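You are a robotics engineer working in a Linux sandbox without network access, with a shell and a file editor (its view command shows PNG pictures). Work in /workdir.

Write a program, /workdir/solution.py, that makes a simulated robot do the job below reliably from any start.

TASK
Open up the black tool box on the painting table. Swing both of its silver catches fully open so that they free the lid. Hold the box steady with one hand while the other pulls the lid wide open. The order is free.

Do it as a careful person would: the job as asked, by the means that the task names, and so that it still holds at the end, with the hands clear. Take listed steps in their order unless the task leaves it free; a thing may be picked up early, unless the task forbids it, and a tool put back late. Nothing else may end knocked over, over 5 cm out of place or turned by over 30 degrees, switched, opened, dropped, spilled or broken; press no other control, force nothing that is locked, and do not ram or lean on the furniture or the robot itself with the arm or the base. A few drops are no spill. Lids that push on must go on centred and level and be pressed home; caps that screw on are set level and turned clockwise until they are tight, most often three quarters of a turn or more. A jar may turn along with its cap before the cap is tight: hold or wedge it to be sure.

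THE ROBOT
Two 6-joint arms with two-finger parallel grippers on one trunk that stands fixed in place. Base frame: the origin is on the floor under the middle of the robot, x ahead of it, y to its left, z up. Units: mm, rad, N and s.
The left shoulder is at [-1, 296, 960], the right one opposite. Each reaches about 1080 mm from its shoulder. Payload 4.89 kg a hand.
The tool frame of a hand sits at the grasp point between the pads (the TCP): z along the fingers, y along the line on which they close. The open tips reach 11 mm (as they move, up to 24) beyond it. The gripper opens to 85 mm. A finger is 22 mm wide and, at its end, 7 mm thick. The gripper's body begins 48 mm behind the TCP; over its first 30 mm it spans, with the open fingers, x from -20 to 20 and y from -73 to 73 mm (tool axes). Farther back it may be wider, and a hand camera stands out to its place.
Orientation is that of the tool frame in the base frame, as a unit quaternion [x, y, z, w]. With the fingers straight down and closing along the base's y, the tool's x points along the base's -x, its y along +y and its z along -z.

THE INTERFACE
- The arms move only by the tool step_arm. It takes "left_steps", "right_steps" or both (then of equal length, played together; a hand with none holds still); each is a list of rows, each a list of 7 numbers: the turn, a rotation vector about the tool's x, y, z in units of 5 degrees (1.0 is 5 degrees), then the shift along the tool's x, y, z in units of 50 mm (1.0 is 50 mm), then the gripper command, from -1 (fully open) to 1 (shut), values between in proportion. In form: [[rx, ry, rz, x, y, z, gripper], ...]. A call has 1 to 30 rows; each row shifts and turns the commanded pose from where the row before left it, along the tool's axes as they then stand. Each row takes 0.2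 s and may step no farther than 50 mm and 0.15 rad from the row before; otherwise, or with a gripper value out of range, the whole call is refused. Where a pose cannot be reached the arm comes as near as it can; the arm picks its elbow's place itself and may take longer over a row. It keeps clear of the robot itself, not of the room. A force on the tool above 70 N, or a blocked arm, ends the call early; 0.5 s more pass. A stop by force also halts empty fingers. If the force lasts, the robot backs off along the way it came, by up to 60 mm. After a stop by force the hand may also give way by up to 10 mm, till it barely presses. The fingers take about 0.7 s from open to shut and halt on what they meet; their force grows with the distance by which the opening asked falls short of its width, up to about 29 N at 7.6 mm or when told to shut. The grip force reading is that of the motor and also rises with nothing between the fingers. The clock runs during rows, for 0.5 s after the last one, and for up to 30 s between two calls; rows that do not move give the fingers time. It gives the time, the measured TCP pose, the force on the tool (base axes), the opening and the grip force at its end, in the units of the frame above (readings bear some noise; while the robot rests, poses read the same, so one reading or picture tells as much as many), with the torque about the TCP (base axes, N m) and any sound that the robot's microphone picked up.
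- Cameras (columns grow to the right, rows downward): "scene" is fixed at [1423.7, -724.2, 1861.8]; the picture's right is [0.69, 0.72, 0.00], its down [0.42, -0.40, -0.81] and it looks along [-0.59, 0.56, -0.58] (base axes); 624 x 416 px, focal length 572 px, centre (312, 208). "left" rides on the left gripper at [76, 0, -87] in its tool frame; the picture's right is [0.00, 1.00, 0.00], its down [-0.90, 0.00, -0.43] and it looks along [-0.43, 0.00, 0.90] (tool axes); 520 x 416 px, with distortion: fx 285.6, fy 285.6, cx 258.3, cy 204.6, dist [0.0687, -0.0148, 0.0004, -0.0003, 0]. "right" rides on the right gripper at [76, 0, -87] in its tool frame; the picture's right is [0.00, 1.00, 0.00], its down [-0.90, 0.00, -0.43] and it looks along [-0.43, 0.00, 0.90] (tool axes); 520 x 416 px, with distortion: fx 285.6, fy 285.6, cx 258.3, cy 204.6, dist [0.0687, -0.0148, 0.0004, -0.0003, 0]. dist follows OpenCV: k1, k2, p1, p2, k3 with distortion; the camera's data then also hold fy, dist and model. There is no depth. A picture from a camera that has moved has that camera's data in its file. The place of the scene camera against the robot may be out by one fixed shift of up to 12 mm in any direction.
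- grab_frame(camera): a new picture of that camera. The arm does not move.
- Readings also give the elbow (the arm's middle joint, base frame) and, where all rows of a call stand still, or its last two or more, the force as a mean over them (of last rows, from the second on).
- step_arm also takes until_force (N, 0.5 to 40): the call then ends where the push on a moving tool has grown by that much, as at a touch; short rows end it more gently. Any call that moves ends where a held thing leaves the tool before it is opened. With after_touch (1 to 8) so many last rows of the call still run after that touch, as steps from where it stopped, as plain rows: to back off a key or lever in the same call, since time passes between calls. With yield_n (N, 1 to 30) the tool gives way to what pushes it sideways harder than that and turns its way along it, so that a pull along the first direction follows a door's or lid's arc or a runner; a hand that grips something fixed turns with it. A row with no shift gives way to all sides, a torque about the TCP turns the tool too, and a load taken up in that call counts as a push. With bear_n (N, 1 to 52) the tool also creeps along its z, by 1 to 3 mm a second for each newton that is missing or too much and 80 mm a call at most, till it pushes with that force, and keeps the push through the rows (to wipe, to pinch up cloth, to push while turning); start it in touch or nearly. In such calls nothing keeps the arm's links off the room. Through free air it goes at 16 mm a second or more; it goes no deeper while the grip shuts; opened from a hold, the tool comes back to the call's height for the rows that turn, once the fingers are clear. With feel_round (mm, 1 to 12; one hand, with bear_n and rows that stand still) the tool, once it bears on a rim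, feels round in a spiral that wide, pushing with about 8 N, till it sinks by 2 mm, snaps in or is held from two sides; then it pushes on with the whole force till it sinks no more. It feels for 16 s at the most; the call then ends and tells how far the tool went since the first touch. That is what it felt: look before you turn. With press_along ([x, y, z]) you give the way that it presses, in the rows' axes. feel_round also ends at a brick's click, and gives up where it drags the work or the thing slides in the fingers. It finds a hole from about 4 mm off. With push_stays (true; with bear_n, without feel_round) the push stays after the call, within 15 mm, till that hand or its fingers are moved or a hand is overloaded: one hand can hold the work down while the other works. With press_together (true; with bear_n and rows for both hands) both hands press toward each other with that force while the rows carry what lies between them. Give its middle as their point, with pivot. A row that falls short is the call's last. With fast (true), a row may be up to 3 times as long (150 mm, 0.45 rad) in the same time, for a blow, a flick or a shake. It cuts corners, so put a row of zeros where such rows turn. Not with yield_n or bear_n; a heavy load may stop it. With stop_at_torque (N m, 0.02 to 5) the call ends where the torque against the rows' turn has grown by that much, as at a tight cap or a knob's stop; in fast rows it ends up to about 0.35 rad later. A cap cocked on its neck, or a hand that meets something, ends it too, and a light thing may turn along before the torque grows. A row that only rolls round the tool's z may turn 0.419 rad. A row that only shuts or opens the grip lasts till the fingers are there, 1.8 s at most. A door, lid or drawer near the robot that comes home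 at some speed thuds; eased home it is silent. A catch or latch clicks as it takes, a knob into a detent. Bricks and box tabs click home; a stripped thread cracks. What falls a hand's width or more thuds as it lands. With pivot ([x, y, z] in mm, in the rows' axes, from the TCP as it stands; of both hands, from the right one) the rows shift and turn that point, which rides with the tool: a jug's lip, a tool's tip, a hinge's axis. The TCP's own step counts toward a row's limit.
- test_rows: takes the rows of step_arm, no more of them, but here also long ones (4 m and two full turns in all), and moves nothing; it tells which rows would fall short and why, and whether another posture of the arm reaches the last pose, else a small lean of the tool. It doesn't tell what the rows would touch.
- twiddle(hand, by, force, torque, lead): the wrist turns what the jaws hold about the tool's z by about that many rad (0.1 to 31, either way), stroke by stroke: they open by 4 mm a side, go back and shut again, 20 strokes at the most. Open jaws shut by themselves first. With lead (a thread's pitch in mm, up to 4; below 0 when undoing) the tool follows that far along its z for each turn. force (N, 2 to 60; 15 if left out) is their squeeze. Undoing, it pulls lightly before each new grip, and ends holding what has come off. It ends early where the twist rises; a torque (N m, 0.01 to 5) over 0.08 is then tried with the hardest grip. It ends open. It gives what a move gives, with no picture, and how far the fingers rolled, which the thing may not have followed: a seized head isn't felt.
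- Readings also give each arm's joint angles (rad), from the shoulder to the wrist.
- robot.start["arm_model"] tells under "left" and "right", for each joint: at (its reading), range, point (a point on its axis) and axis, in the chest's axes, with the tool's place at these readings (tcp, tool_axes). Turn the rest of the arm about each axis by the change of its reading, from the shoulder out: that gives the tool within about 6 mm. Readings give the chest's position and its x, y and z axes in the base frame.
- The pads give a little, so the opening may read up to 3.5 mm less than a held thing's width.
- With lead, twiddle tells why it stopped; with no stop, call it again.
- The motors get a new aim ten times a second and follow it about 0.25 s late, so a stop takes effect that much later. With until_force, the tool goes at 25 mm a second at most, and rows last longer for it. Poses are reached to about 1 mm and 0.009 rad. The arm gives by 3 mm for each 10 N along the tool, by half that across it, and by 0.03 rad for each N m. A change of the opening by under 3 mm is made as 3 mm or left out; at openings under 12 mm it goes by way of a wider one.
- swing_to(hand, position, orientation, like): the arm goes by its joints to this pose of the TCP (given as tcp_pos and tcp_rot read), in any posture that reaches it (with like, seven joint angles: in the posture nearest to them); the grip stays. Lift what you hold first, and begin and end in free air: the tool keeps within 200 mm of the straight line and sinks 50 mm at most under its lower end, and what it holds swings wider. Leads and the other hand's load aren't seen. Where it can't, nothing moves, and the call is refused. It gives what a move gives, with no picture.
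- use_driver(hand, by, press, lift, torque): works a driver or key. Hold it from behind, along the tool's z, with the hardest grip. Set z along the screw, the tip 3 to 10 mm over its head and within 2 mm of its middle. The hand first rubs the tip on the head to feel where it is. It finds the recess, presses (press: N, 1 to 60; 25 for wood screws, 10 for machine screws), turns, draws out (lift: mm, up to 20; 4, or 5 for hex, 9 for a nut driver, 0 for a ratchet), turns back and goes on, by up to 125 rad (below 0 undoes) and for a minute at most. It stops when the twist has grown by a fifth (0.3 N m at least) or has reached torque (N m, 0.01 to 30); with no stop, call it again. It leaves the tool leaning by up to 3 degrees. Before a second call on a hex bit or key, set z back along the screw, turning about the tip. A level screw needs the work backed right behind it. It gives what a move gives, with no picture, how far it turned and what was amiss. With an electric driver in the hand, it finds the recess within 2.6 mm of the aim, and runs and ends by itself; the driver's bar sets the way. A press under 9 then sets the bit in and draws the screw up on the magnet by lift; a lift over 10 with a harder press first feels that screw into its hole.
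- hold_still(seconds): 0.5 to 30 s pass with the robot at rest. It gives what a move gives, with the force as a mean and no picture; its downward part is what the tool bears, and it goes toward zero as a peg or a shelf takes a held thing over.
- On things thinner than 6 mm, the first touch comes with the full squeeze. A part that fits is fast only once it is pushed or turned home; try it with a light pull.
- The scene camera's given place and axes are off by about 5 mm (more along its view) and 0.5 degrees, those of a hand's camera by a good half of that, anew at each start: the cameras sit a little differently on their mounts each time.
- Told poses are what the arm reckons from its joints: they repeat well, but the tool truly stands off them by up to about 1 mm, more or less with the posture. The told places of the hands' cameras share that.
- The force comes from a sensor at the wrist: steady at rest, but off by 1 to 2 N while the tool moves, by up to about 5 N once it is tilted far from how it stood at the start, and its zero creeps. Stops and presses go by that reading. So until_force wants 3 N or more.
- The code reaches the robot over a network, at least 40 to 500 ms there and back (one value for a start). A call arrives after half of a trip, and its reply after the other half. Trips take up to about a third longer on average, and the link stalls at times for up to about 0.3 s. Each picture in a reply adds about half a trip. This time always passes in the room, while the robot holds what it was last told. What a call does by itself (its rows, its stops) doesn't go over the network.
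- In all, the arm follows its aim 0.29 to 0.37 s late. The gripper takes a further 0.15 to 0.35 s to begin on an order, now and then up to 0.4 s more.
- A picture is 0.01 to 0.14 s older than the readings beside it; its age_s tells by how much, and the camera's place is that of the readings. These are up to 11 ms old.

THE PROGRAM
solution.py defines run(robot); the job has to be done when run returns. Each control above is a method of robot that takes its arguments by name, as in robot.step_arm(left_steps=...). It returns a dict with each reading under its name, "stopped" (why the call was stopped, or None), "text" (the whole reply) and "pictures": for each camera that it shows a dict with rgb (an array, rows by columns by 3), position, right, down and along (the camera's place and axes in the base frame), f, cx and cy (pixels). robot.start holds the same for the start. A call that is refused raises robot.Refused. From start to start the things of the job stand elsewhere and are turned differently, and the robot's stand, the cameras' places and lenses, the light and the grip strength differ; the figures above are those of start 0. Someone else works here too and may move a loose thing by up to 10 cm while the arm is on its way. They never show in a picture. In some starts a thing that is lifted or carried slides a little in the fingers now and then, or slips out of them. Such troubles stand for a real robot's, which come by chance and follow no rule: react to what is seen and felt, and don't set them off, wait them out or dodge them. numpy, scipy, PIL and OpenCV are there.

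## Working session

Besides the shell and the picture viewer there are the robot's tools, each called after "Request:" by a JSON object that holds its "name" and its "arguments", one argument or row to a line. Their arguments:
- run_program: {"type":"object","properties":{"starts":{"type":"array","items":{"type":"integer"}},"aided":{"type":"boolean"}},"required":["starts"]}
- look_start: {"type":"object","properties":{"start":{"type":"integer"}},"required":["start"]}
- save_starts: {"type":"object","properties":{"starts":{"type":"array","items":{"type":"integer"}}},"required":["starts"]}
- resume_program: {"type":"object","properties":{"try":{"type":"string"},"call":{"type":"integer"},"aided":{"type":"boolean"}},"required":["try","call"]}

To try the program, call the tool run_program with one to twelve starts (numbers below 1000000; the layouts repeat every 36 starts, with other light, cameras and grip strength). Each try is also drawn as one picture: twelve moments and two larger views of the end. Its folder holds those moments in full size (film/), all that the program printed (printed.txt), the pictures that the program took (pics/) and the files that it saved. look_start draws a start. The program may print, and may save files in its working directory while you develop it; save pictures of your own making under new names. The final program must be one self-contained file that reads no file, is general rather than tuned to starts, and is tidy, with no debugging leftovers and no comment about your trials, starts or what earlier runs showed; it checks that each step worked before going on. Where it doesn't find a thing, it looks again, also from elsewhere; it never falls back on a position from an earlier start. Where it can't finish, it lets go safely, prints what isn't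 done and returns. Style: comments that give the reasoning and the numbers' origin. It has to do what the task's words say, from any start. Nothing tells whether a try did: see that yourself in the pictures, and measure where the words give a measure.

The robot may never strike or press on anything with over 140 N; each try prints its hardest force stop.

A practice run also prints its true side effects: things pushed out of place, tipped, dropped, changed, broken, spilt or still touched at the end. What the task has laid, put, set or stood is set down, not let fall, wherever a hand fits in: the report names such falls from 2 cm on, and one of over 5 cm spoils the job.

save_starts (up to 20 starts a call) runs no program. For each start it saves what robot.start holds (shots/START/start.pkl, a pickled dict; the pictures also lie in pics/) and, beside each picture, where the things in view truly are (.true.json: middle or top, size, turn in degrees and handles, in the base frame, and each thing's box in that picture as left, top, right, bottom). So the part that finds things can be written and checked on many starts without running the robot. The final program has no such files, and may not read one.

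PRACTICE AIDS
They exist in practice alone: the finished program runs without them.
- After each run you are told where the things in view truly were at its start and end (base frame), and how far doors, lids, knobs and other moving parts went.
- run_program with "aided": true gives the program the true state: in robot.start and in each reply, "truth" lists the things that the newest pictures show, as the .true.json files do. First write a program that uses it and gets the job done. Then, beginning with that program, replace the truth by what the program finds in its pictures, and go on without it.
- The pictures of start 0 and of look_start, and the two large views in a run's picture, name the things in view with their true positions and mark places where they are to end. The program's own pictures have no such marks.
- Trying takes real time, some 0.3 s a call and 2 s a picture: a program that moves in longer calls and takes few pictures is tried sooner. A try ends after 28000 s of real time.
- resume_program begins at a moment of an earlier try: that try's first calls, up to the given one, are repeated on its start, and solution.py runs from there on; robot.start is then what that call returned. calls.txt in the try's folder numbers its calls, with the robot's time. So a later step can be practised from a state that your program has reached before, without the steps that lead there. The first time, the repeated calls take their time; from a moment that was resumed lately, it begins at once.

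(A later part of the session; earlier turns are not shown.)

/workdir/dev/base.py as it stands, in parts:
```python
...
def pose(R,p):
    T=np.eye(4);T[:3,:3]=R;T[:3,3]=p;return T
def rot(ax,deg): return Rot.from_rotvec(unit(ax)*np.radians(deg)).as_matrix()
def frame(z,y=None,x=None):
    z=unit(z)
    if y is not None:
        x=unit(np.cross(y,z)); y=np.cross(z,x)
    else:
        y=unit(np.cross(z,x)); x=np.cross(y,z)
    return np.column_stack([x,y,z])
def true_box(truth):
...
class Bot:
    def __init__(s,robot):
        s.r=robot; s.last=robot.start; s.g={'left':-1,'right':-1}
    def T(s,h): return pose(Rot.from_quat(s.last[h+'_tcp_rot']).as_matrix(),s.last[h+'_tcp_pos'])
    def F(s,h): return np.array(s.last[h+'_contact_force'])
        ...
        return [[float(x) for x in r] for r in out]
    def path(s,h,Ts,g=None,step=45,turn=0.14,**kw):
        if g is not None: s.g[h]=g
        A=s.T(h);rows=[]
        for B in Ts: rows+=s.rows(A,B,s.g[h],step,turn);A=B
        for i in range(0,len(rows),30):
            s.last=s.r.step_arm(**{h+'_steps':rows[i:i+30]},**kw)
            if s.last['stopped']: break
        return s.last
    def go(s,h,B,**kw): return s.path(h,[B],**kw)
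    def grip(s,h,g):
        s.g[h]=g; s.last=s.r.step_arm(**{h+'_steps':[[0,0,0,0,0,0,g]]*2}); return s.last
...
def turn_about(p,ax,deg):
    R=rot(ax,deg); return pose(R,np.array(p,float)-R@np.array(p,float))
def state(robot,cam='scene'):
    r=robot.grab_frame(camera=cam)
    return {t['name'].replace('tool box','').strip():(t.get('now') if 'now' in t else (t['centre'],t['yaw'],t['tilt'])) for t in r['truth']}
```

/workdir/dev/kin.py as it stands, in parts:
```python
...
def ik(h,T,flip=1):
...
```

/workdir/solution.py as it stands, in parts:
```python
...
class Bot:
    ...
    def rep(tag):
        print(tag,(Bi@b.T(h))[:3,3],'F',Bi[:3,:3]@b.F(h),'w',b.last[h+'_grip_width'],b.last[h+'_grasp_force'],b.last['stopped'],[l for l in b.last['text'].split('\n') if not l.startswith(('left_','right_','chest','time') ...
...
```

```bash
cd /workdir; sed -e 's/\["right joints allow.*//' runs/006_start28/printed.txt | head -48
```

```text
above [  0.3  59.7 330. ] F [ 0.9 -0.6 -0.5] w 0.0 36.7 None 
touch [ -0.   60.4 243.8] F [0.4 0.3 1.5] w 0.0 35.2 stopped in row 2 (right hand): the force on the tool changed by as much as was asked; the commanded pose now lies on the row's line, as far along as the tool got 
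touch [ -0.2  11.2 262.9] F [0.2 0.1 0.3] w 0.0 36.0 stopped in row 1 (right hand): the force on the tool changed by as much as was asked; the commanded pose now lies on the row's line, as far along as the tool got 
touch [-128.6  115.7  217.3] F [0.2 0.5 1.7] w 0.0 34.5 stopped in row 3 (right hand): the force on the tool changed by as much as was asked; the commanded pose now lies on the row's line, as far along as the tool got 
down [-128.9  115.3  197.7] F [0.2 0.1 0.5] w 64.0 0.0 None 
grip [-128.7  115.5  197.7] F [ 1.4 -2.6  0.7] w 44.0 44.2 None 
2 [-128.8  118.4  197.5] F [ 1.1 -3.9  0.8] w 44.0 44.7 None 
4 [-129.2  120.4  197.5] F [ 1.8 -4.9 -0.1] w 44.0 44.6 None 
6 [-129.4  123.4  197.5] F [ 2.2 -5.7  1.4] w 44.0 45.2 None 
{'left  catch': 0.0, 'right  catch': 0.1, '': ([823.0, -170.0, 962.0], -85.0, 0), 'lid': -0.0, 'primer dish': ([970.0, -510.0, 889.0], 90.0, 0)}
8 [-129.   125.5  196.9] F [ 2.1 -5.4  6.2] w 44.0 45.2 None 
10 [-129.2  126.9  196.7] F [ 1.8 -8.   9. ] w 44.0 44.9 None 
14 [-129.4  132.5  195.8] F [ 0.7 -7.2 12.8] w 44.0 44.7 None 
{'left  catch': 0.0, 'right  catch': 0.1, '': ([819.0, -171.0, 964.0], -85.0, 1), 'lid': -0.0, 'primer dish': ([970.0, -510.0, 889.0], 90.0, 0)}
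18 [-129.2  137.1  194.9] F [-0.  -7.3 19.1] w 44.0 45.2 None 
22 [-129.   141.8  193.6] F [-0.5 -6.8 28.7] w 44.0 44.6 None 
26 [-129.1  146.1  191.7] F [ 0.7 -5.  38.9] w 44.0 45.0 None 
30 [-128.7  150.1  183.9] F [ 2.  -4.1 41. ] w 44.0 44.4 None 
{'left  catch': 0.0, 'right  catch': 0.1, '': ([812.0, -172.0, 968.0], -86.0, 4), 'lid': -0.0, 'primer dish': ([970.0, -510.0, 889.0], 90.0, 0)}
40 [-128.7  159.9  174. ] F [ 2.3 -3.  39.9] w 44.0 44.3 None 
50 [-128.7  166.4  164. ] F [ 3.7 -1.7 41.2] w 44.0 44.8 None 
60 [-128.3  172.6  151.9] F [ 4.   0.2 42.5] w 44.0 44.6 None 
{'left  catch': 0.0, 'right  catch': 0.1, '': ([802.0, -173.0, 976.0], -86.0, 9), 'lid': -0.0, 'primer dish': ([970.0, -510.0, 889.0], 90.0, 0)}
65 [-128.4  173.9  146. ] F [ 4.6  0.6 41.3] w 44.0 44.8 None 
70 [-128.4  174.6  141.9] F [ 7.3  1.4 43.5] w 44.0 44.8 None 
{'left  catch': 0.0, 'right  catch': 0.1, '': ([801.0, -173.0, 978.0], -86.0, 10), 'lid': -0.0, 'primer dish': ([970.0, -510.0, 889.0], 90.0, 0)}
75 [-128.4  175.7  134.4] F [ 6.4  1.7 44.5] w 44.0 44.8 None 
{'left  catch': 0.0, 'right  catch': 0.1, '': ([800.0, -173.0, 978.0], -86.0, 11), 'lid': -0.0, 'primer dish': ([970.0, -510.0, 889.0], 90.0, 0)}
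{'left  catch': 0.0, 'right  catch': 0.0, '': ([804.0, -173.0, 962.0], -86.0, 0), 'lid': -0.0, 'primer dish': ([970.0, -510.0, 889.0], 90.0, 0)}
touch [129.7 117.1 243.7] F [-0.1  0.6  1.7] w 0.0 31.8 stopped in row 1 (right hand): the force on the tool changed by as much as was asked; the commanded pose now lies on the row's line, as far along as the tool got 
0 [129.8 117.1 243.6] F [-0.   0.7  9.1] w 0.0 32.1 None 
2 [129.4 120.2 235.2] F [ 0.1 -0.2  0.8] w 0.0 32.1 None 
4 [129.7 122.3 238.3] F [ 0.2  0.1 -0.4] w 0.0 32.3 None 
6 [129.6 126.8 238.5] F [-0.  -0.3 -0.3] w 0.0 32.2 None 
{'left  catch': 0.0, 'right  catch': 0.0, '': ([813.0, -158.0, 962.0], -87.0, 0), 'lid': -0.0}
8 [129.6 128.5 237. ] F [ 0.6 -0.5  0.3] w 0.0 32.3 None 
10 [130.  132.4 235.7] F [-0.3  0.1  0.3] w 0.0 32.2 None 
14 [129.4 137.7 234.5] F [ 0.  -0.7  0.5] w 0.0 32.4 None 
{'left  catch': 0.0, 'right  catch': 0.0, '': ([813.0, -158.0, 962.0], -87.0, 0), 'lid': -0.0}
18 [130.  143.8 231.1] F [ 0.2 -0.2  0. ] w 0.0 31.4 None 
22 [129.5 149.1 229. ] F [ 0.  -0.6  0.3] w 0.0 32.3 None 
26 [129.7 154.3 225.8] F [ 0.6 -0.4  0.5] w 0.0 32.4 None 
30 [129.5 159.2 220.9] F [-0.1 -0.2  0.4] w 0.0 32.5 None 
{'left  catch': 0.0, 'right  catch': 0.0, '': ([813.0, -158.0, 962.0], -87.0, 0), 'lid': -0.0}
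40 [129.4 170.1 211. ] F [ 0.1 -0.4  0.3] w 0.0 32.5 None 
50 [129.9 180.2 199.7] F [ 0.1 -0.6  0.5] w 0.0 32.8 None 
60 [129.5 186.9 184. ] F [0.2 0.2 0.6] w 0.0 32.3 None 
{'left  catch': 0.0, 'right  catch': 0.0, '': ([813.0, -158.0, 962.0], -87.0, 0), 'lid': -0.0}
```

```bash
cd /workdir; python3 - <<'E'
s=open('/workdir/dev/base.py').read()
s=s.replace("s.g={'left':-1,'right':-1}","s.g={'left':-1,'right':-1}; s.cmd={h:s.T(h) for h in s.g}")
s=s.replace("A=s.T(h);rows=[]","A=s.cmd[h] if keep else s.T(h);rows=[];s.cmd[h]=Ts[-1]")
s=s.replace("step=45,turn=0.14,**kw):\n        if g","step=45,turn=0.14,keep=False,**kw):\n        if g")
s=s.replace("            if s.last['stopped']: break","            if s.last['stopped']: s.cmd[h]=s.T(h);break")
s=s.replace("    def go(s,h,B","""    def rep(s,h,B,tag=''):
        Bi=np.linalg.inv(B);L=s.last
        print(h[0],tag,(Bi@s.T(h))[:3,3],'F',Bi[:3,:3]@s.F(h),'M',np.round(100*Bi[:3,:3]@L[h+'_wrist_torque']),'w',L[h+'_grip_width'],L[h+'_grasp_force'],[l[:150] for l in L['text'].split('\\n') if not l.startswith(('left_','right_','chest','time')) and 'joints allow' not in l] or '')
    def go(s,h,B""")
s=s.replace("for t in r['truth']}","for t in r['truth'] if 'tool box' in t['name']}")
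open('/workdir/dev/base.py','w').write(s)
E
cat > dev/e1.py <<'E'
def run(robot):
    b=Bot(robot); B=true_box(robot.start['truth']); Bi=np.linalg.inv(B)
    h='right';o='left'
    R=frame([0,0,-1],x=[0,1,0])
    def P(u,v,z,R=R): return B@pose(R,[u,v,z])
    Ro=frame([-.6,-.4,-.8],x=[0,1,0])
    b.go(o,P(60,-40,330,Ro),g=1);b.go(o,P(60,-40,260,Ro))
    b.go(o,P(60,-40,200,Ro),until_force=4);b.rep(o,B,'touch')
    T=b.T(o);T[2,3]-=8;b.go(o,T);b.rep(o,B,'press')
    T=T.copy();T[2,3]-=4;b.go(o,T,keep=True);b.rep(o,B,'press')
    b.go(h,P(-129,116,260),g=-0.5)
    b.go(h,P(-129,116,198));b.rep(h,B,'down')
    b.grip(h,1);b.rep(h,B,'grip')
    for a in [2,4,6,8,10,14,18,22,26,30,40,50,60,65,70,75]:
        T=turn_about([0,104.5,128],[-1,0,0],a)@pose(R,[-129,116,198])
        b.go(h,B@T,keep=True) ;b.rep(h,B,a)
        if a in (6,14,30,60,70,75): b.rep(o,B);print(state(robot,'right'))
    b.grip(h,-0.5);print(state(robot))
    T=b.T(h);T[2,3]+=120;b.go(h,T)
    print(state(robot,'right'))
E
cat dev/base.py dev/kin.py dev/e1.py > solution.py
```

```text
(no output)
```

Request:
{"name": "run_program", "arguments": {
  "starts": [29],
  "aided": true
}}

```text
start 29: the program ran to its end; ended at 41 s after 34 calls; force stops 0; side effects: toolbox lid is still touched; picture: runs/007_start29/film.png
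truly, at the start (base frame, mm): left tool box catch middle [716.0, 81.0, 1046.0], turned to 0.0 degrees (shut 0.0, open 70.0); right tool box catch middle [670.0, -173.0, 1046.0], turned to 0.0 degrees (shut 0.0, open 70.0); tool box middle [804.0, -66.0, 961.0], turned -100.0 degrees; tool box lid middle [801.0, -66.0, 1086.0], turned to -0.0 degrees (shut 0.0, open 105.0)
truly, at the end (base frame, mm): left tool box catch middle [715.0, 81.0, 1046.0], turned to 0.0 degrees (shut 0.0, open 70.0); right tool box catch middle [637.0, -166.0, 1014.0], turned to 70.0 degrees (shut 0.0, open 70.0); tool box middle [802.0, -66.0, 962.0], turned -101.0 degrees; tool box lid middle [799.0, -66.0, 1086.0], turned to -0.0 degrees (shut 0.0, open 105.0); sanding block middle [1160.0, -220.0, 895.0], turned 90.0 degrees
truly, parts that move: left tool box catch turns from 0 (shut) to 70 (open) degrees: 0 at the start, 0 to 0 on the way, 0 at the end; right tool box catch turns from 0 (shut) to 70 (open) degrees: 0 at the start, 0 to 70 on the way, 70 at the end; tool box lid turns from 0 (shut) to 105 (open) degrees: -0 at the start, -0 to -0 on the way, -0 at the end
6] F [ 2.  -2.3  2.4] M [ -0.  92. -11.] w 43.9 39.8 
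r 2 [-129.3  116.   198.4] F [-1. -6.  5.] M [ -0.  12. -12.] w 43.9 39.9 
r 4 [-128.7  118.5  198.2] F [ 1.5 -8.1  1.7] M [  2.  -3. -12.] w 43.9 39.8 
r 6 [-128.3  120.1  198. ] F [  0.6 -10.    1.6] M [ -3. -51.  14.] w 43.9 39.8 
l  [ 60.  -38.4 241.4] F [-0.   7.5 18.2] M [-18.  23.  20.] w 0.0 31.4 
{'left  catch': 0.0, 'right  catch': 0.2, '': ([802.0, -66.0, 962.0], -101.0, 0), 'lid': -0.0}
r 8 [-128.1  122.3  197.9] F [  1.1 -11.2   3.4] M [ -6. -14.  -6.] w 43.9 39.8 
r 10 [-127.9  126.8  196.8] F [ 4.1 -3.8  3.8] M [ -9.  67. -30.] w 43.9 40.2 
r 14 [-127.9  131.9  195.3] F [ 3.1 -3.8  3.3] M [-9. 17. 11.] w 43.9 39.4 
l  [ 59.9 -37.7 241.6] F [-0.4  6.9 17.9] M [-18.  23.  21.] w 0.0 32.4 
{'left  catch': 0.0, 'right  catch': 9.0, '': ([801.0, -66.0, 962.0], -101.0, 0), 'lid': -0.0}
r 18 [-127.9  136.6  193.4] F [ 1.7 -1.7  3.3] M [-10. -70.  32.] w 43.9 39.6 
r 22 [-127.6  141.2  191.1] F [1.5 0.7 5.2] M [ -1. -29.  -8.] w 43.9 39.1 
r 26 [-127.7  145.7  188.5] F [ 3.2 -0.   5. ] M [ -2.  27. -40.] w 43.9 39.7 
r 30 [-127.7  150.1  185.6] F [3.  1.2 6.8] M [ -5.  20. -51.] w 43.9 39.9 
l  [ 59.9 -37.8 241.6] F [-0.8  5.4 17.3] M [-24.  25.  23.] w 0.0 32.5 
{'left  catch': 0.0, 'right  catch': 26.3, '': ([801.0, -66.0, 962.0], -101.0, 0), 'lid': -0.0}
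r 40 [-128.   159.1  177.6] F [-0.1  2.7  7.1] M [ -1.   7. -22.] w 43.9 39.9 
r 50 [-127.8  166.8  167.4] F [1.2 2.6 6.4] M [-20.  30. -32.] w 43.9 39.3 
r 60 [-127.9  172.9  155.6] F [-1.3  4.4  6. ] M [-2. -4. 11.] w 43.9 39.8 
l  [ 59.7 -38.  241.6] F [-0.5  5.1 17.6] M [-23.  21.  25.] w 0.0 32.1 
{'left  catch': 0.0, 'right  catch': 58.1, '': ([802.0, -66.0, 962.0], -101.0, 0), 'lid': -0.0}
r 65 [-127.8  175.1  149.4] F [1.4 5.7 5.3] M [ -9.  24. -48.] w 43.9 39.8 
r 70 [-128.1  176.5  143.1] F [-0.7  5.2  4.6] M [ 0. -8.  5.] w 43.9 39.5 
l  [ 59.7 -38.2 241.6] F [-0.6  4.8 17.8] M [-25.  24.  26.] w 0.0 32.3 
{'left  catch': 0.0, 'right  catch': 69.1, '': ([802.0, -66.0, 962.0], -101.0, 0), 'lid': -0.0}
r 75 [-128.3  176.4  140.5] F [ 1.7  1.8 14.9] M [  7.  26. -37.] w 43.9 39.5 
l  [ 59.7 -38.3 241.6] F [-1.3  4.2 18.1] M [-27.  26.  27.] w 0.0 32.2 
{'left  catch': 0.0, 'right  catch': 70.0, '': ([802.0, -66.0, 962.0], -101.0, 0), 'lid': -0.0}
{'left  catch': 0.0, 'right  catch': 70.0, '': ([802.0, -66.0, 962.0], -101.0, 0), 'lid': -0.0}
{'left  catch': 0.0, 'right  catch': 70.0, '': ([802.0, -66.0, 962.0], -101.0, 0), 'lid': -0.0}
```

```bash
cd /workdir; cat runs/007*/printed.txt | head -20
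```

```text
l touch [ 60. -40. 243.] F [-0.7  2.5  2.2] M [-30.  -7.  32.] w 0.0 32.1 ["stopped in row 1 (left hand): the force on the tool changed by as much as was asked; the commanded pose now lies on the row's line, as far along as th"]
l press [ 60.1 -39.8 241.7] F [-0.2  0.2 11.3] M [-31.  19.  24.] w 0.0 32.5 
l press [ 60.2 -39.8 241.6] F [ 0.   1.6 17.7] M [-27.  31.  26.] w 0.0 32.2 
r down [-128.9  115.1  198.5] F [ 0.3 -0.2  0.6] M [3. 2. 0.] w 64.3 0.1 
r grip [-129.4  115.1  198.6] F [ 2.  -2.3  2.4] M [ -0.  92. -11.] w 43.9 39.8 
r 2 [-129.3  116.   198.4] F [-1. -6.  5.] M [ -0.  12. -12.] w 43.9 39.9 
r 4 [-128.7  118.5  198.2] F [ 1.5 -8.1  1.7] M [  2.  -3. -12.] w 43.9 39.8 
r 6 [-128.3  120.1  198. ] F [  0.6 -10.    1.6] M [ -3. -51.  14.] w 43.9 39.8 
l  [ 60.  -38.4 241.4] F [-0.   7.5 18.2] M [-18.  23.  20.] w 0.0 31.4 
{'left  catch': 0.0, 'right  catch': 0.2, '': ([802.0, -66.0, 962.0], -101.0, 0), 'lid': -0.0}
r 8 [-128.1  122.3  197.9] F [  1.1 -11.2   3.4] M [ -6. -14.  -6.] w 43.9 39.8 
r 10 [-127.9  126.8  196.8] F [ 4.1 -3.8  3.8] M [ -9.  67. -30.] w 43.9 40.2 
r 14 [-127.9  131.9  195.3] F [ 3.1 -3.8  3.3] M [-9. 17. 11.] w 43.9 39.4 
l  [ 59.9 -37.7 241.6] F [-0.4  6.9 17.9] M [-18.  23.  21.] w 0.0 32.4 
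{'left  catch': 0.0, 'right  catch': 9.0, '': ([801.0, -66.0, 962.0], -101.0, 0), 'lid': -0.0}
r 18 [-127.9  136.6  193.4] F [ 1.7 -1.7  3.3] M [-10. -70.  32.] w 43.9 39.6 
r 22 [-127.6  141.2  191.1] F [1.5 0.7 5.2] M [ -1. -29.  -8.] w 43.9 39.1 
r 26 [-127.7  145.7  188.5] F [ 3.2 -0.   5. ] M [ -2.  27. -40.] w 43.9 39.7 
r 30 [-127.7  150.1  185.6] F [3.  1.2 6.8] M [ -5.  20. -51.] w 43.9 39.9 
l  [ 59.9 -37.8 241.6] F [-0.8  5.4 17.3] M [-24.  25.  23.] w 0.0 32.5 
```

```bash
cd /workdir; cat > dev/e1.py <<'E'
def run(robot):
    b=Bot(robot); b.g['left']=1;B=true_box(robot.grab_frame(camera='scene')['truth']) if 0 else None
    B=pose(rot([0,0,1],-100.6+180),[802,-66,880])
    h='left';o='right'
    R=frame([0,0,-1],x=[0,1,0])
    def P(u,v,z,R=R): return B@pose(R,[u,v,z])
    T=b.T(h);T[2,3]+=100;b.go(h,T);b.go(h,P(129,116,330),g=-.5)
    Ro=frame([.4,-.4,-.8],x=[0,1,0])
    b.go(o,P(-120,-20,330,Ro),g=1);b.go(o,P(-120,-20,260,Ro))
    b.go(o,P(-120,-20,200,Ro),until_force=4);b.rep(o,B,'touch')
    T=b.T(o);T[2,3]-=20;b.go(o,T);b.rep(o,B,'press')
    b.go(h,P(129,116,198));b.rep(h,B,'down')
    b.grip(h,1);b.rep(h,B,'grip')
    b.path(h,[B@turn_about([0,104.5,128],[-1,0,0],a)@pose(R,[129,116,198]) for a in range(5,76,5)]);b.rep(h,B)
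    b.grip(h,-0.5)
    T=b.T(h);T[2,3]+=150;b.go(h,T)
    T=b.T(o);T[2,3]+=100;b.go(o,T)
    print(state(robot))
    B=true_box(robot.grab_frame(camera='scene')['truth']);print(B)
    # probe the front wall with shut fingers, tool 30 deg below level
    Rp=frame([0,-np.cos(.5),-np.sin(.5)],x=[0,0,-1]) 
    Rp=frame([0,-1,-.6],x=[0,1,-1])
    b.go(h,P(60,200,250,Rp),g=1)
    for u,z in [(60,150),(60,100),(0,182),(178,90),(200,90)]:
        b.go(h,P(u,200,z,Rp));b.go(h,P(u,135,z,Rp));b.go(h,P(u,100,z,Rp),until_force=3);b.rep(h,B,'wall');b.go(h,P(u,200,z,Rp))
    print(state(robot))
E
cat dev/base.py dev/kin.py dev/e1.py > solution.py
```

```text
(no output)
```

Request:
{"name": "resume_program", "arguments": {
  "try": "runs/007_start29",
  "call": 33,
  "aided": true
}}

```text
start 29: the program ran to its end; ended at 97 s after 36 calls; force stops 0; side effects: none; picture: runs/008_start29/film.png
truly, at the start (base frame, mm): left tool box catch middle [716.0, 81.0, 1046.0], turned to 0.0 degrees (shut 0.0, open 70.0); right tool box catch middle [670.0, -173.0, 1046.0], turned to 0.0 degrees (shut 0.0, open 70.0); tool box middle [804.0, -66.0, 961.0], turned -100.0 degrees; tool box lid middle [801.0, -66.0, 1086.0], turned to -0.0 degrees (shut 0.0, open 105.0)
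truly, at the end (base frame, mm): left tool box catch middle [706.0, 86.0, 1016.0], turned to 66.5 degrees (shut 0.0, open 70.0); right tool box catch middle [650.0, -166.0, 1014.0], turned to 70.0 degrees (shut 0.0, open 70.0); tool box middle [818.0, -71.0, 962.0], turned -102.0 degrees; tool box lid middle [815.0, -70.0, 1086.0], turned to -0.0 degrees (shut 0.0, open 105.0)
truly, parts that move: left tool box catch turns from 0 (shut) to 70 (open) degrees: 0 at the start, 0 to 70 on the way, 66.5 at the end; right tool box catch turns from 0 (shut) to 70 (open) degrees: 0 at the start, 0 to 70 on the way, 70 at the end; tool box lid turns from 0 (shut) to 105 (open) degrees: -0 at the start, -0 to -0 on the way, -0 at the end
r touch [-120.7  -20.5  245.4] F [-0.6 -0.4  1.8] M [ 4. -2.  2.] w 0.0 30.6 ["stopped in row 1 (right hand): the force on the tool changed by as much as was asked; the commanded pose now lies on the row's line, as far along as t"]
r press [-120.8  -19.9  243.9] F [ 0.4 -2.7 33.2] M [  1. -27.  -1.] w 0.0 30.4 
l down [129.3 115.5 197.8] F [ 0.4 -0.2 -0.2] M [5. 3. 1.] w 63.6 0.0 
l grip [128.9 115.3 197.3] F [-1.1  1.3  0.6] M [  5. -27.  -9.] w 43.9 39.8 
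l  [128.3 176.1 139.8] F [-2.2  5.  10.2] M [-18.   9. -55.] w 43.9 40.2 
{'left  catch': 70.0, 'right  catch': 70.0, '': ([801.0, -66.0, 962.0], -100.0, 0), 'lid': -0.0}
[[  0.2  -1.    0.  801. ]
 [  1.    0.2   0.  -66. ]
 [ -0.    0.    1.  880. ]
 [  0.    0.    0.    1. ]]
l wall [ 60.  128.4 150.5] F [ 0.8  1.9 -1.4] M [-26.   6.  -4.] w 0.0 32.0 ["stopped in row 1 (left hand): the force on the tool changed by as much as was asked; the commanded pose now lies on the row's line, as far along as th"]
l wall [ 59.6 124.8 100.2] F [-0.   1.3 -1.2] M [-18.   2.   6.] w 0.0 32.3 ["stopped in row 1 (left hand): the force on the tool changed by as much as was asked; the commanded pose now lies on the row's line, as far along as th"]
l wall [ -0.7 127.7 181.6] F [ 0.8  2.1 -1.7] M [-29.   8.  -4.] w 0.0 32.2 ["stopped in row 1 (left hand): the force on the tool changed by as much as was asked; the commanded pose now lies on the row's line, as far along as th"]
l wall [178.1 114.5  89.7] F [ 0.6  1.7 -1. ] M [-18.   3.  -1.] w 0.0 32.1 ["stopped in row 1 (left hand): the force on the tool changed by as much as was asked; the commanded pose now lies on the row's line, as far along as th"]
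l wall [200.6 106.8  89.4] F [ 1.1  2.3 -0.7] M [-19.   9.  -8.] w 0.0 32.1 ["stopped in row 1 (left hand): the force on the tool changed by as much as was asked; the commanded pose now lies on the row's line, as far along as th"]
{'left  catch': 66.5, 'right  catch': 70.0, '': ([818.0, -71.0, 962.0], -102.0, 0), 'lid': -0.0}
```

```bash
cd /workdir; sed -n 44,52p runs/008_start29/calls.txt; cat > dev/e1.py <<'E'
def run(robot):
    b=Bot(robot); b.g={'left':-.5,'right':1};B=true_box(robot.grab_frame(camera='scene')['truth'])
    h='right';o='left'
    R=frame([0,0,-1],x=[0,1,0])
    def P(u,v,z,R=R): return B@pose(R,[u,v,z])
    Ro=frame([0,-1,-.7],x=[0,1,-1])
    z=Ro[:,2]
    b.go(o,P(*(np.array([129,120,135])-90*z),Ro),g=-.5)
    b.go(o,P(129,124,137,Ro));b.rep(o,B,'at catch');b.grip(o,1);b.rep(o,B,'grip')
    Rh=frame([.6,0,-.8],y=[0,-1,0])
    print(ik(h,P(-40,0,330,Rh)),ik(h,P(-40,0,330,Rh@rot([0,0,1],180))))
    b.go(h,P(-30,0,330,Rh),g=-.2);b.go(h,P(-30,0,250,Rh));b.rep(h,B,'at handle');b.grip(h,1);b.rep(h,B,'grip')
    for a in [1,2,3,4,6,8,10,14,18,22,26,30,40]:
        T=turn_about([0,-106,164],[1,0,0],a)@pose(Rh,[-30,0,250])
        b.go(h,B@T,keep=True) ;b.rep(h,B,a);b.rep(o,B,'     ')
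        if a in (6,14,30,40): print(state(robot))
E
cat dev/base.py dev/kin.py dev/e1.py > solution.py
```

```text
44 63.4 s step_arm
45 64.8 s step_arm
46 65.0 s grab_frame
47 65.3 s grab_frame
48 67.5 s step_arm
49 69.8 s step_arm
50 71.0 s step_arm
51 72.4 s step_arm
52 73.6 s step_arm
```

Request:
{"name": "resume_program", "arguments": {
  "try": "runs/008_start29",
  "call": 47,
  "aided": true
}}

```text
start 29: the program ran to its end; ended at 92 s after 24 calls; force stops 0; side effects: toolbox lid is still touched; toolbox catch1 is still touched; picture: runs/009_start29/film.png
truly, at the start (base frame, mm): left tool box catch middle [716.0, 81.0, 1046.0], turned to 0.0 degrees (shut 0.0, open 70.0); right tool box catch middle [670.0, -173.0, 1046.0], turned to 0.0 degrees (shut 0.0, open 70.0); tool box middle [804.0, -66.0, 961.0], turned -100.0 degrees; tool box lid middle [801.0, -66.0, 1086.0], turned to -0.0 degrees (shut 0.0, open 105.0)
truly, at the end (base frame, mm): left tool box catch middle [686.0, 87.0, 1014.0], turned to 70.0 degrees (shut 0.0, open 70.0); right tool box catch middle [638.0, -166.0, 1014.0], turned to 70.0 degrees (shut 0.0, open 70.0); tool box middle [803.0, -66.0, 962.0], turned -101.0 degrees; tool box lid middle [819.0, -69.0, 1119.0], turned to 18.8 degrees (shut 0.0, open 105.0); sanding block middle [1160.0, -220.0, 895.0], turned 90.0 degrees
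truly, parts that move: left tool box catch turns from 0 (shut) to 70 (open) degrees: 0 at the start, 0 to 70 on the way, 70 at the end; right tool box catch turns from 0 (shut) to 70 (open) degrees: 0 at the start, 0 to 70 on the way, 70 at the end; tool box lid turns from 0 (shut) to 105 (open) degrees: -0 at the start, -0 to 18.8 on the way, 18.8 at the end
2.1 39.7 
l       [129.9 124.8 137.6] F [-0.   4.6  2. ] M [-47.  -0.   6.] w 53.5 32.5 
r 14 [-30.4 -24.3 272.2] F [-1.9  3.5 -2.4] M [ 3. 12. -1.] w 22.1 39.7 
l       [129.9 124.5 137.6] F [1.8 2.4 4.5] M [-56.  20. -40.] w 53.5 32.2 
{'left  catch': 69.9, 'right  catch': 70.0, '': ([803.0, -66.0, 962.0], -101.0, 0), 'lid': 13.5}
r 18 [-30.5 -31.6 277.7] F [-0.7  1.7 -1.5] M [-20.  38.   9.] w 22.1 40.0 
l       [129.8 124.2 137.7] F [0.3 2.9 3.2] M [-32.  33. -52.] w 53.5 31.6 
r 22 [-30.4 -35.  279. ] F [-0.9  1.5 -2.8] M [-20.  23. -22.] w 22.1 39.6 ['right hand out of reach, approached as far as the arm can: row 1 (row 1: joint 3 at its end (1 is at the shoulder); short by 7.0 mm and 0.052 rad)']
l       [129.9 123.9 137.7] F [0.4 1.1 2.6] M [-49.  27. -55.] w 53.3 31.6 ['right hand out of reach, approached as far as the arm can: row 1 (row 1: joint 3 at its end (1 is at the shoulder); short by 7.0 mm and 0.052 rad)']
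r 26 [-30.3 -35.2 279.2] F [-0.5 -0.3 -3.5] M [-26.   9.  23.] w 22.1 39.7 ['right hand out of reach, approached as far as the arm can: row 1 (row 1: joint 3 at its end (1 is at the shoulder); short by 10.0 mm and 0.07 rad)']
l       [130.  124.  137.8] F [-0.3  2.9  3.3] M [-35.  -4.   6.] w 53.3 30.7 ['right hand out of reach, approached as far as the arm can: row 1 (row 1: joint 3 at its end (1 is at the shoulder); short by 10.0 mm and 0.07 rad)']
r 30 [-30.3 -35.1 279.1] F [ 3.4 -0.9 -3.7] M [-28.  40.   9.] w 22.1 39.8 ['right hand out of reach, approached as far as the arm can: row 1 (row 1: joint 3 at its end (1 is at the shoulder); short by 10.0 mm and 0.07 rad)']
l       [130.1 124.1 137.8] F [-0.2  2.1  3.6] M [-37.  -8.  -4.] w 53.3 30.2 ['right hand out of reach, approached as far as the arm can: row 1 (row 1: joint 3 at its end (1 is at the shoulder); short by 10.0 mm and 0.07 rad)']
{'left  catch': 70.0, 'right  catch': 70.0, '': ([803.0, -66.0, 962.0], -101.0, 0), 'lid': 18.6}
r 40 [-30.5 -35.3 279.4] F [ 3.2  0.9 -0.1] M [-48.  24.  10.] w 22.1 39.8 ['right hand out of reach, approached as far as the arm can: row 1 (row 1: joint 3 at its end (1 is at the shoulder); short by 12.0 mm and 0.087 rad)']
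l       [130.  124.3 137.9] F [-1.   2.   3.2] M [-43. -17.  29.] w 52.8 29.4 ['right hand out of reach, approached as far as the arm can: row 1 (row 1: joint 3 at its end (1 is at the shoulder); short by 12.0 mm and 0.087 rad)']
{'left  catch': 69.9, 'right  catch': 70.0, '': ([803.0, -66.0, 962.0], -101.0, 0), 'lid': 18.8}
```

```bash
cd /workdir; head -24 runs/009_start29/printed.txt | cut -c1-170
```

```text
l at catch [129.8 124.5 136.7] F [-0.1  3.4 -0.8] M [-32.   0.   8.] w 63.6 0.0 
l grip [128.9 125.2 137.2] F [-1.8  5.9  0.6] M [-24.   6.  -9.] w 54.5 35.4 
[0.1 0.6 0.8 1.6 0.9 1.9] [ 0.1  0.6  0.8  1.6  0.9 -1.3]
r at handle [-30.7  -0.1 249.7] F [ 0.1 -0.8  0.9] M [10. 11.  3.] w 51.1 0.1 
r grip [-30.7  -0.3 249.9] F [-0.5 -1.3  1.6] M [22. 34. 22.] w 22.1 40.0 
r 1 [-30.6  -1.8 251. ] F [-1.4  2.5 -2. ] M [-17.  -0.   9.] w 22.1 40.1 
l       [129.7 124.8 137.3] F [-0.9  4.4  3. ] M [-29.  -5.  -4.] w 54.5 34.9 
r 2 [-30.3  -3.5 252.8] F [-0.8  2.8 -0.9] M [-23.  17. -18.] w 22.1 40.0 
l       [129.8 124.7 137.4] F [-0.4  2.8  2.6] M [-28. -10.  -6.] w 54.0 34.0 
r 3 [-30.2  -5.  254.5] F [-0.3  0.7 -2.6] M [-23.   8.   2.] w 22.1 40.4 
l       [129.9 124.6 137.4] F [-0.5  2.9  2.5] M [-20.  -2.  -5.] w 54.0 33.6 
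r 4 [-30.3  -6.8 256.7] F [-0.8  2.3 -1.7] M [-5. 13. -7.] w 22.1 40.2 
l       [129.9 124.8 137.5] F [0.1 5.  2.2] M [-35.   2.  -8.] w 54.0 33.2 
r 6 [-30.2  -9.9 260.1] F [-0.1  0.9 -2.9] M [-8. 17.  1.] w 22.1 39.8 
l       [129.9 124.8 137.6] F [-0.2  4.6  2.4] M [-44.   0.  -1.] w 53.5 33.5 
{'left  catch': 70.0, 'right  catch': 70.0, '': ([802.0, -66.0, 962.0], -101.0, 0), 'lid': 5.6}
r 8 [-30.2 -13.2 262.9] F [-0.2  1.1 -3.3] M [-9. 23.  3.] w 22.1 39.7 
l       [129.9 124.8 137.6] F [-1.2  4.2  2.8] M [-42. -36.  40.] w 53.5 32.4 
r 10 [-30.3 -16.9 266.6] F [-1.3  2.4 -2.1] M [-12.  27.  -8.] w 22.1 39.7 
l       [129.9 124.8 137.6] F [-0.   4.6  2. ] M [-47.  -0.   6.] w 53.5 32.5 
r 14 [-30.4 -24.3 272.2] F [-1.9  3.5 -2.4] M [ 3. 12. -1.] w 22.1 39.7 
l       [129.9 124.5 137.6] F [1.8 2.4 4.5] M [-56.  20. -40.] w 53.5 32.2 
{'left  catch': 69.9, 'right  catch': 70.0, '': ([803.0, -66.0, 962.0], -101.0, 0), 'lid': 13.5}
r 18 [-30.5 -31.6 277.7] F [-0.7  1.7 -1.5] M [-20.  38.   9.] w 22.1 40.0 
```

View /workdir/runs/009_start29/film.png

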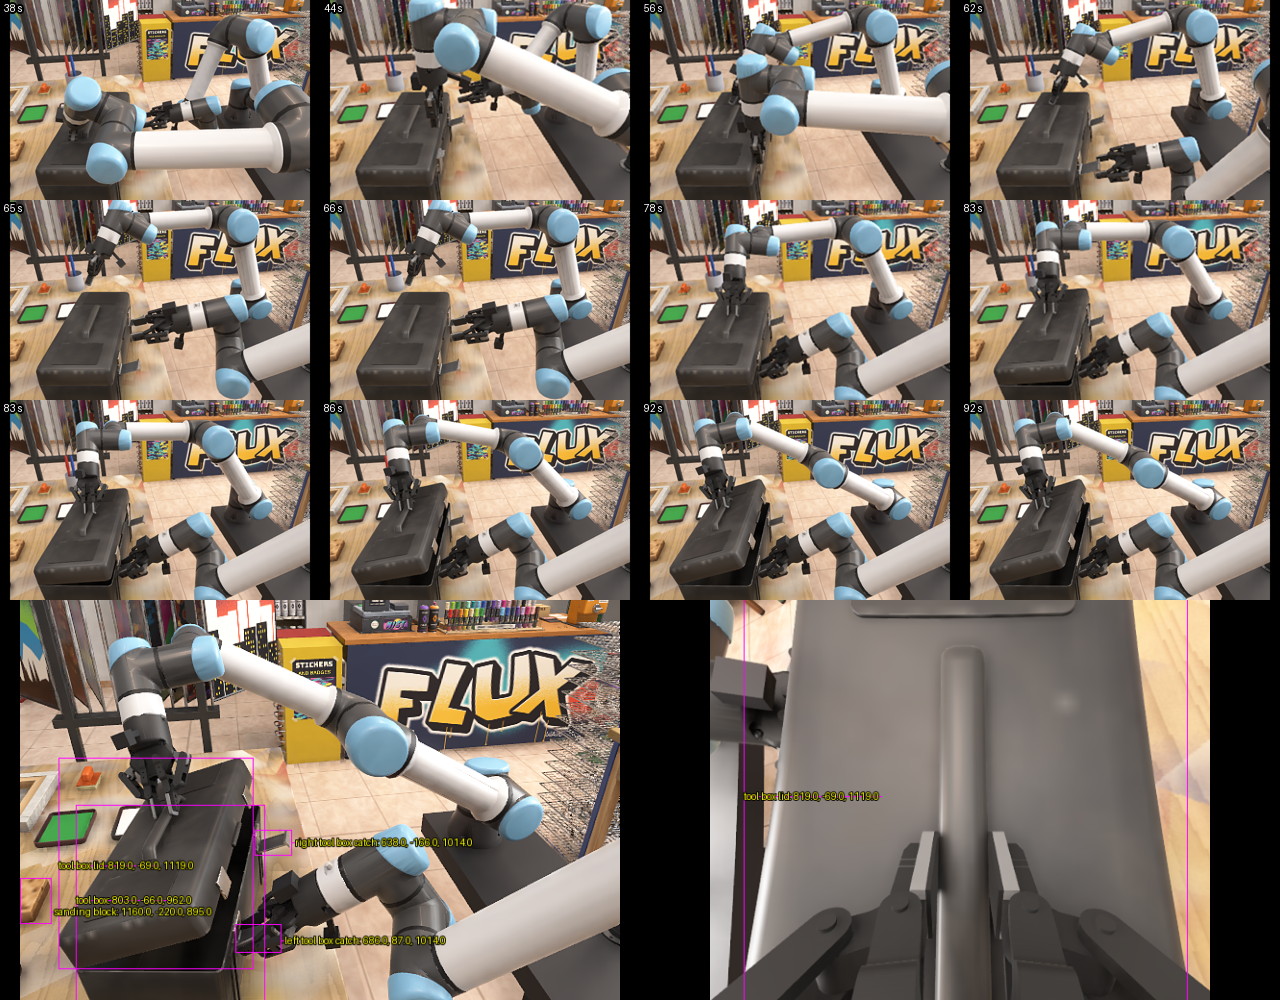

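```bash
cd /workdir; tail -4 runs/009_start29/calls.txt; cat > dev/e1.py <<'E'
def run(robot):
    b=Bot(robot); b.g={'left':1,'right':1};B=true_box(robot.grab_frame(camera='scene')['truth'])
    h='right';o='left'
    R=frame([0,0,-1],x=[0,1,0])
    def P(u,v,z,R=R): return B@pose(R,[u,v,z])
    b.grip(h,-.2);b.rep(h,B);print(state(robot))
    T=b.T(h)@pose(np.eye(3),[0,0,-40]);T[:3,3]+=B[:3,:3]@[0,15,0];b.go(h,T);b.rep(h,B);print(state(robot))
    b.last=robot.hold_still(seconds=3);print(state(robot))
    b.go(h,P(-60,150,420,frame([.3,-.5,-.8],y=[0,-1,0])),g=1)
    Rp=frame([0,-1,-.2],x=[0,1,-1])
    b.go(h,P(-50,200,300,Rp));b.go(h,P(-50,160,195,Rp));print(state(robot,'right'))
    b.go(h,P(-50,100,195,Rp),until_force=3);b.rep(h,B)
    for a in range(20,111,5):
        p=(turn_about([0,-106,164],[1,0,0],a)@[-50,104,154,1])[:3]
        b.go(h,P(*p,Rp),keep=True);b.rep(h,B,a)
        if a%20==0 or a>90: print(state(robot))
E
cat dev/base.py dev/kin.py dev/e1.py > solution.py
```

```text
68 90.7 s step_arm
69 90.9 s grab_frame
70 92.1 s step_arm
71 92.3 s grab_frame
```

Request:
{"name": "resume_program", "arguments": {
  "try": "runs/009_start29",
  "call": 70,
  "aided": true
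}}

```text
start 29: the program ran to its end; ended at 134 s after 39 calls; force stops 0; side effects: toolbox lid is still touched; toolbox catch1 is still touched; picture: runs/010_start29/film.png
truly, at the start (base frame, mm): left tool box catch middle [716.0, 81.0, 1046.0], turned to 0.0 degrees (shut 0.0, open 70.0); right tool box catch middle [670.0, -173.0, 1046.0], turned to 0.0 degrees (shut 0.0, open 70.0); tool box middle [804.0, -66.0, 961.0], turned -100.0 degrees; tool box lid middle [801.0, -66.0, 1086.0], turned to -0.0 degrees (shut 0.0, open 105.0)
truly, at the end (base frame, mm): left tool box catch middle [689.0, 86.0, 1014.0], turned to 69.8 degrees (shut 0.0, open 70.0); right tool box catch middle [653.0, -169.0, 1014.0], turned to 70.0 degrees (shut 0.0, open 70.0); tool box middle [813.0, -62.0, 962.0], turned -98.0 degrees; tool box lid middle [985.0, -87.0, 1140.0], turned to 104.4 degrees (shut 0.0, open 105.0)
truly, parts that move: left tool box catch turns from 0 (shut) to 70 (open) degrees: 0 at the start, 0 to 70 on the way, 69.8 at the end; right tool box catch turns from 0 (shut) to 70 (open) degrees: 0 at the start, 0 to 70 on the way, 70 at the end; tool box lid turns from 0 (shut) to 105 (open) degrees: -0 at the start, -0 to 104.4 on the way, 104.4 at the end
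0.0, 'right  catch': 70.0, '': ([804.0, -66.0, 962.0], -101.0, 0), 'lid': -0.0}
r  [-50.4 123.3 195.2] F [-0.4 -0.1  0.3] M [9. 3. 7.] w 0.0 28.3 ["stopped in row 2 (right hand): the force on the tool changed by as much as was asked; the commanded pose now lies on the row's line, as far along as t"]
r 20 [-48.4  99.9 226.1] F [ 3.   9.5 -0.6] M [19. -5. 17.] w 0.0 28.7 
{'left  catch': 70.0, 'right  catch': 70.0, '': ([819.0, -59.0, 962.0], -96.0, 0), 'lid': 8.1}
r 25 [-48.1  94.5 244.7] F [ 3.2 11.4  0.5] M [15. -7. 17.] w 0.0 28.7 
r 30 [-47.8  87.5 262.4] F [ 2.9 14.   3.1] M [15. -3. 16.] w 0.0 29.5 
r 35 [-47.2  78.6 279.5] F [ 5.6 15.1  5.7] M [ 18. -10.  24.] w 0.0 29.7 
r 40 [-46.7  68.8 295.6] F [ 6.3 15.   7.2] M [ 11. -10.  23.] w 0.0 29.8 
{'left  catch': 69.9, 'right  catch': 70.0, '': ([821.0, -59.0, 962.0], -96.0, 0), 'lid': 28.9}
r 45 [-46.2  58.1 310.3] F [ 7.7 16.4  9.8] M [  5. -12.  29.] w 0.0 30.5 
r 50 [-45.7  44.9 325.1] F [ 8.8 15.2 11.2] M [ -6. -14.  29.] w 0.0 29.9 
r 55 [-46.8  31.2 338.4] F [ 9.1 14.1 13.1] M [ -4. -14.  28.] w 0.0 30.3 
r 60 [-45.4  16.2 350.2] F [10.1 13.9 15.3] M [-15. -15.  30.] w 0.0 30.0 
{'left  catch': 70.0, 'right  catch': 70.0, '': ([821.0, -59.0, 962.0], -96.0, 0), 'lid': 49.7}
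r 65 [-45.3   0.6 360.3] F [11.  13.1 18.2] M [-19. -16.  35.] w 0.0 30.0 
r 70 [-45.8 -16.4 369.1] F [11.8 11.2 20.4] M [-24. -20.  41.] w 0.0 29.0 
r 75 [-45.7 -33.9 376.3] F [11.7  9.3 21.5] M [-29. -18.  36.] w 0.0 29.8 
r 80 [-45.  -51.9 382. ] F [12.1  7.  21.8] M [-30. -17.  35.] w 0.0 29.7 
{'left  catch': 69.9, 'right  catch': 70.0, '': ([821.0, -59.0, 962.0], -96.0, 0), 'lid': 70.4}
r 85 [-45.6 -70.6 386. ] F [13.9  5.3 24. ] M [-44. -19.  30.] w 0.0 30.2 
r 90 [-44.7 -89.4 388.3] F [13.7  2.8 25.8] M [-47. -23.  51.] w 0.0 29.9 
r 95 [ -47.3 -108.9  388.5] F [10.  -1.2 25.5] M [-44. -13.  30.] w 0.0 30.1 
{'left  catch': 70.0, 'right  catch': 70.0, '': ([818.0, -60.0, 962.0], -97.0, 0), 'lid': 87.0}
r 100 [ -48.9 -128.1  386.9] F [ 7.2 -3.4 25.3] M [-42.  -5.  26.] w 0.0 29.5 
{'left  catch': 69.9, 'right  catch': 70.0, '': ([816.0, -61.0, 962.0], -97.0, 0), 'lid': 93.1}
r 105 [ -48.1 -146.5  385. ] F [10.  -4.7 28.5] M [-12.  -5.   6.] w 0.0 30.1 
{'left  catch': 69.9, 'right  catch': 70.0, '': ([816.0, -61.0, 962.0], -97.0, 0), 'lid': 98.2}
r 110 [ -49.9 -165.8  380.3] F [ 4.8 -8.3 27.6] M [-15.   2.  12.] w 0.0 30.0 
{'left  catch': 69.8, 'right  catch': 70.0, '': ([813.0, -62.0, 962.0], -98.0, 0), 'lid': 104.4}
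```

```bash
cd /workdir; head -7 runs/010_start29/printed.txt | cut -c1-170
```

```text
r  [-31.8 -32.2 279.8] F [ 0.3 -0.1  1.1] M [-2. 15. -3.] w 51.6 0.0 ['heard: click']
{'left  catch': 70.0, 'right  catch': 70.0, '': ([803.0, -66.0, 962.0], -101.0, 0), 'lid': -0.0}
r  [-50.5 -27.4 301. ] F [ 0.2 -0.4  0.8] M [ 1.  9. -2.] w 51.6 0.0 ['right hand out of reach, approached as far as the arm can: row 1 (row 1: joint 3 at its end (1 is a
{'left  catch': 69.9, 'right  catch': 70.0, '': ([803.0, -66.0, 962.0], -101.0, 0), 'lid': -0.0}
{'left  catch': 70.0, 'right  catch': 70.0, '': ([803.0, -66.0, 962.0], -101.0, 0), 'lid': -0.0}
{'left  catch': 70.0, 'right  catch': 70.0, '': ([804.0, -66.0, 962.0], -101.0, 0), 'lid': -0.0}
r  [-50.4 123.3 195.2] F [-0.4 -0.1  0.3] M [9. 3. 7.] w 0.0 28.3 ["stopped in row 2 (right hand): the force on the tool changed by as much as was asked; the commanded po
```

View /workdir/runs/010_start29/film.png

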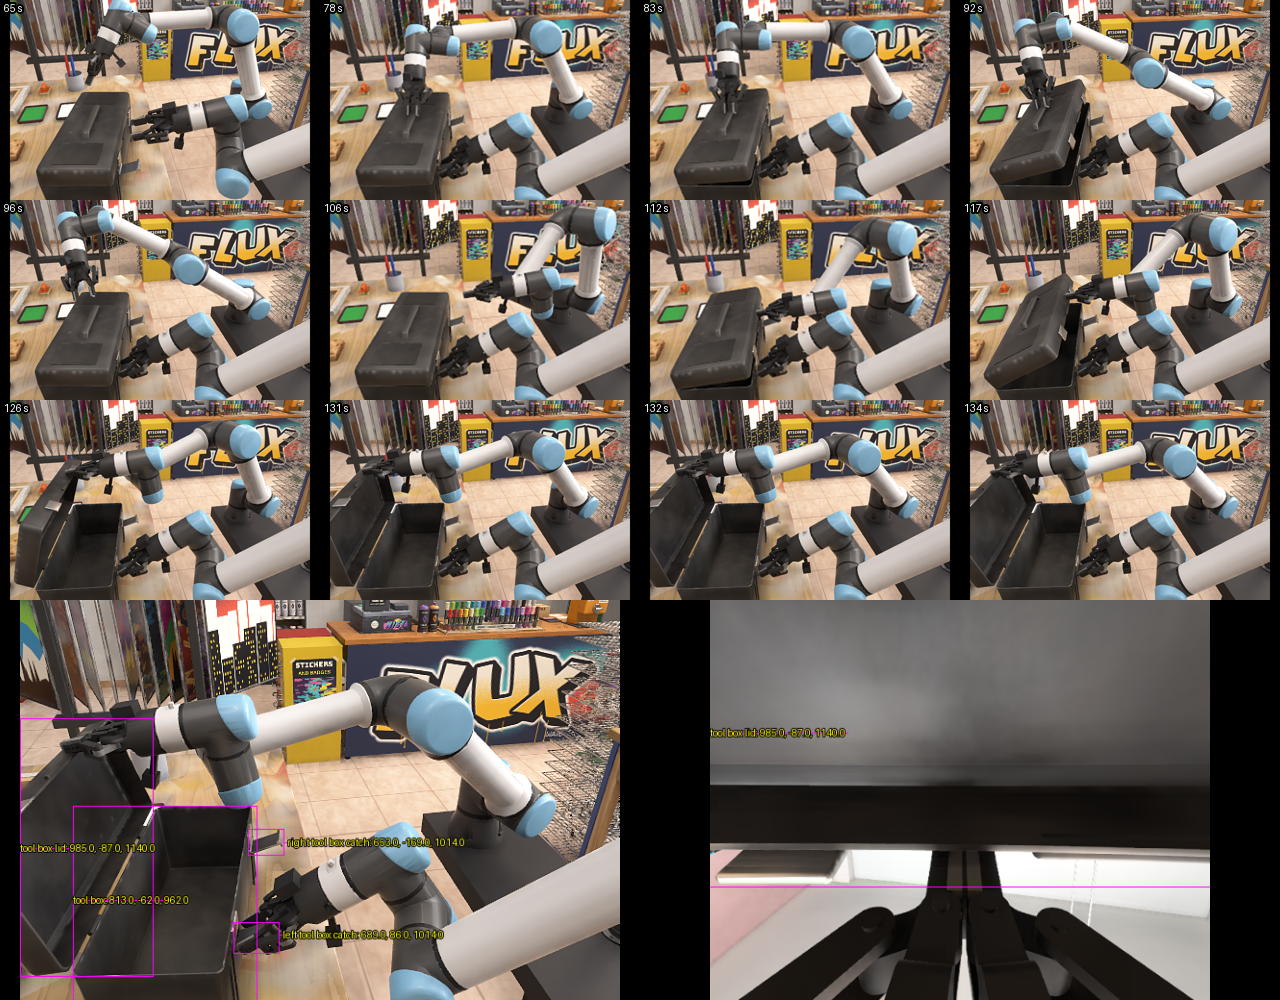

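```bash
cd /workdir; sed -n 34,46p runs/008_start29/calls.txt | tr '\n' ';'; cat > dev/e1.py <<'E'
def run(robot):
    b=Bot(robot); b.g={'left':-.5,'right':1};B=true_box(robot.grab_frame(camera='scene')['truth'])
    h='left';o='right'
    R=frame([0,0,-1],x=[0,1,0])
    def P(u,v,z,R=R): return B@pose(R,[u,v,z])
    Ro=frame([.4,-.4,-.8],x=[0,1,0])
    b.go(o,P(-40,40,330,Ro),g=1);b.go(o,P(-40,40,260,Ro))
    b.go(o,P(-40,40,200,Ro),until_force=4);b.rep(o,B,'touch')
    T=b.T(o);T[2,3]-=24;b.go(o,T);b.rep(o,B,'press')
    Rp=frame([0,-1,-.3],x=[0,1,-1]); tip=Rp@[-11,0,24]; print('tip',tip)
    b.go(h,P(200,260,300,Rp),g=1);b.go(h,P(200,200,80,Rp))
    for u,z in [(205,80),(177,80),(154,80),(120,80)]:
        b.go(h,P(u,135,z,Rp));b.go(h,P(u,100,z,Rp),until_force=4);b.rep(h,B,'wall');b.go(h,P(u,140,z,Rp))
    b.go(h,P(60,200,80,Rp))
    for u,z in [(60,80),(60,150),(60,185),(15,175),(60,210),(129,190)]:
        b.go(h,P(u,145,z,Rp));b.go(h,P(u,100,z,Rp),until_force=4);b.rep(h,B,'wall');b.go(h,P(u,145,z,Rp))
    print(state(robot))
    b.go(h,P(129,260,250,Rp))
    Rc=frame([-1,-1,-.5],x=[0,0,-1]);zc=Rc[:,2]
    c=np.array([226,96,120.])
    b.go(h,P(*(c-120*zc),Rc),g=-1);b.go(h,P(*(c-20*zc),Rc));b.go(h,P(*(c+50*zc),Rc),until_force=4);b.rep(h,B,'corner')
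    robot.grab_frame(camera='left')
    T=b.T(h)@pose(np.eye(3),[0,0,-5]);b.go(h,T);b.rep(h,B)
    b.grip(h,1);b.rep(h,B,'grip');b.grip(h,1);b.rep(h,B,'grip');b.rep(o,B)
    robot.grab_frame(camera='left')
    for i in range(5):
        T=T@pose(np.eye(3),[0,0,-3]);b.go(h,T,keep=True);b.rep(h,B,'pull')
    print(state(robot))
E
sed -i 's/l\[:150\]/l[:60]/' dev/base.py
cat dev/base.py dev/kin.py dev/e1.py > solution.py
```

```text
34 41.9 s step_arm;35 44.1 s step_arm;36 46.6 s step_arm;37 48.6 s step_arm;38 50.4 s step_arm;39 51.4 s step_arm;40 53.7 s step_arm;41 55.9 s step_arm;42 59.7 s step_arm;43 61.8 s step_arm;44 63.4 s step_arm;45 64.8 s step_arm;46 65.0 s grab_frame;
```

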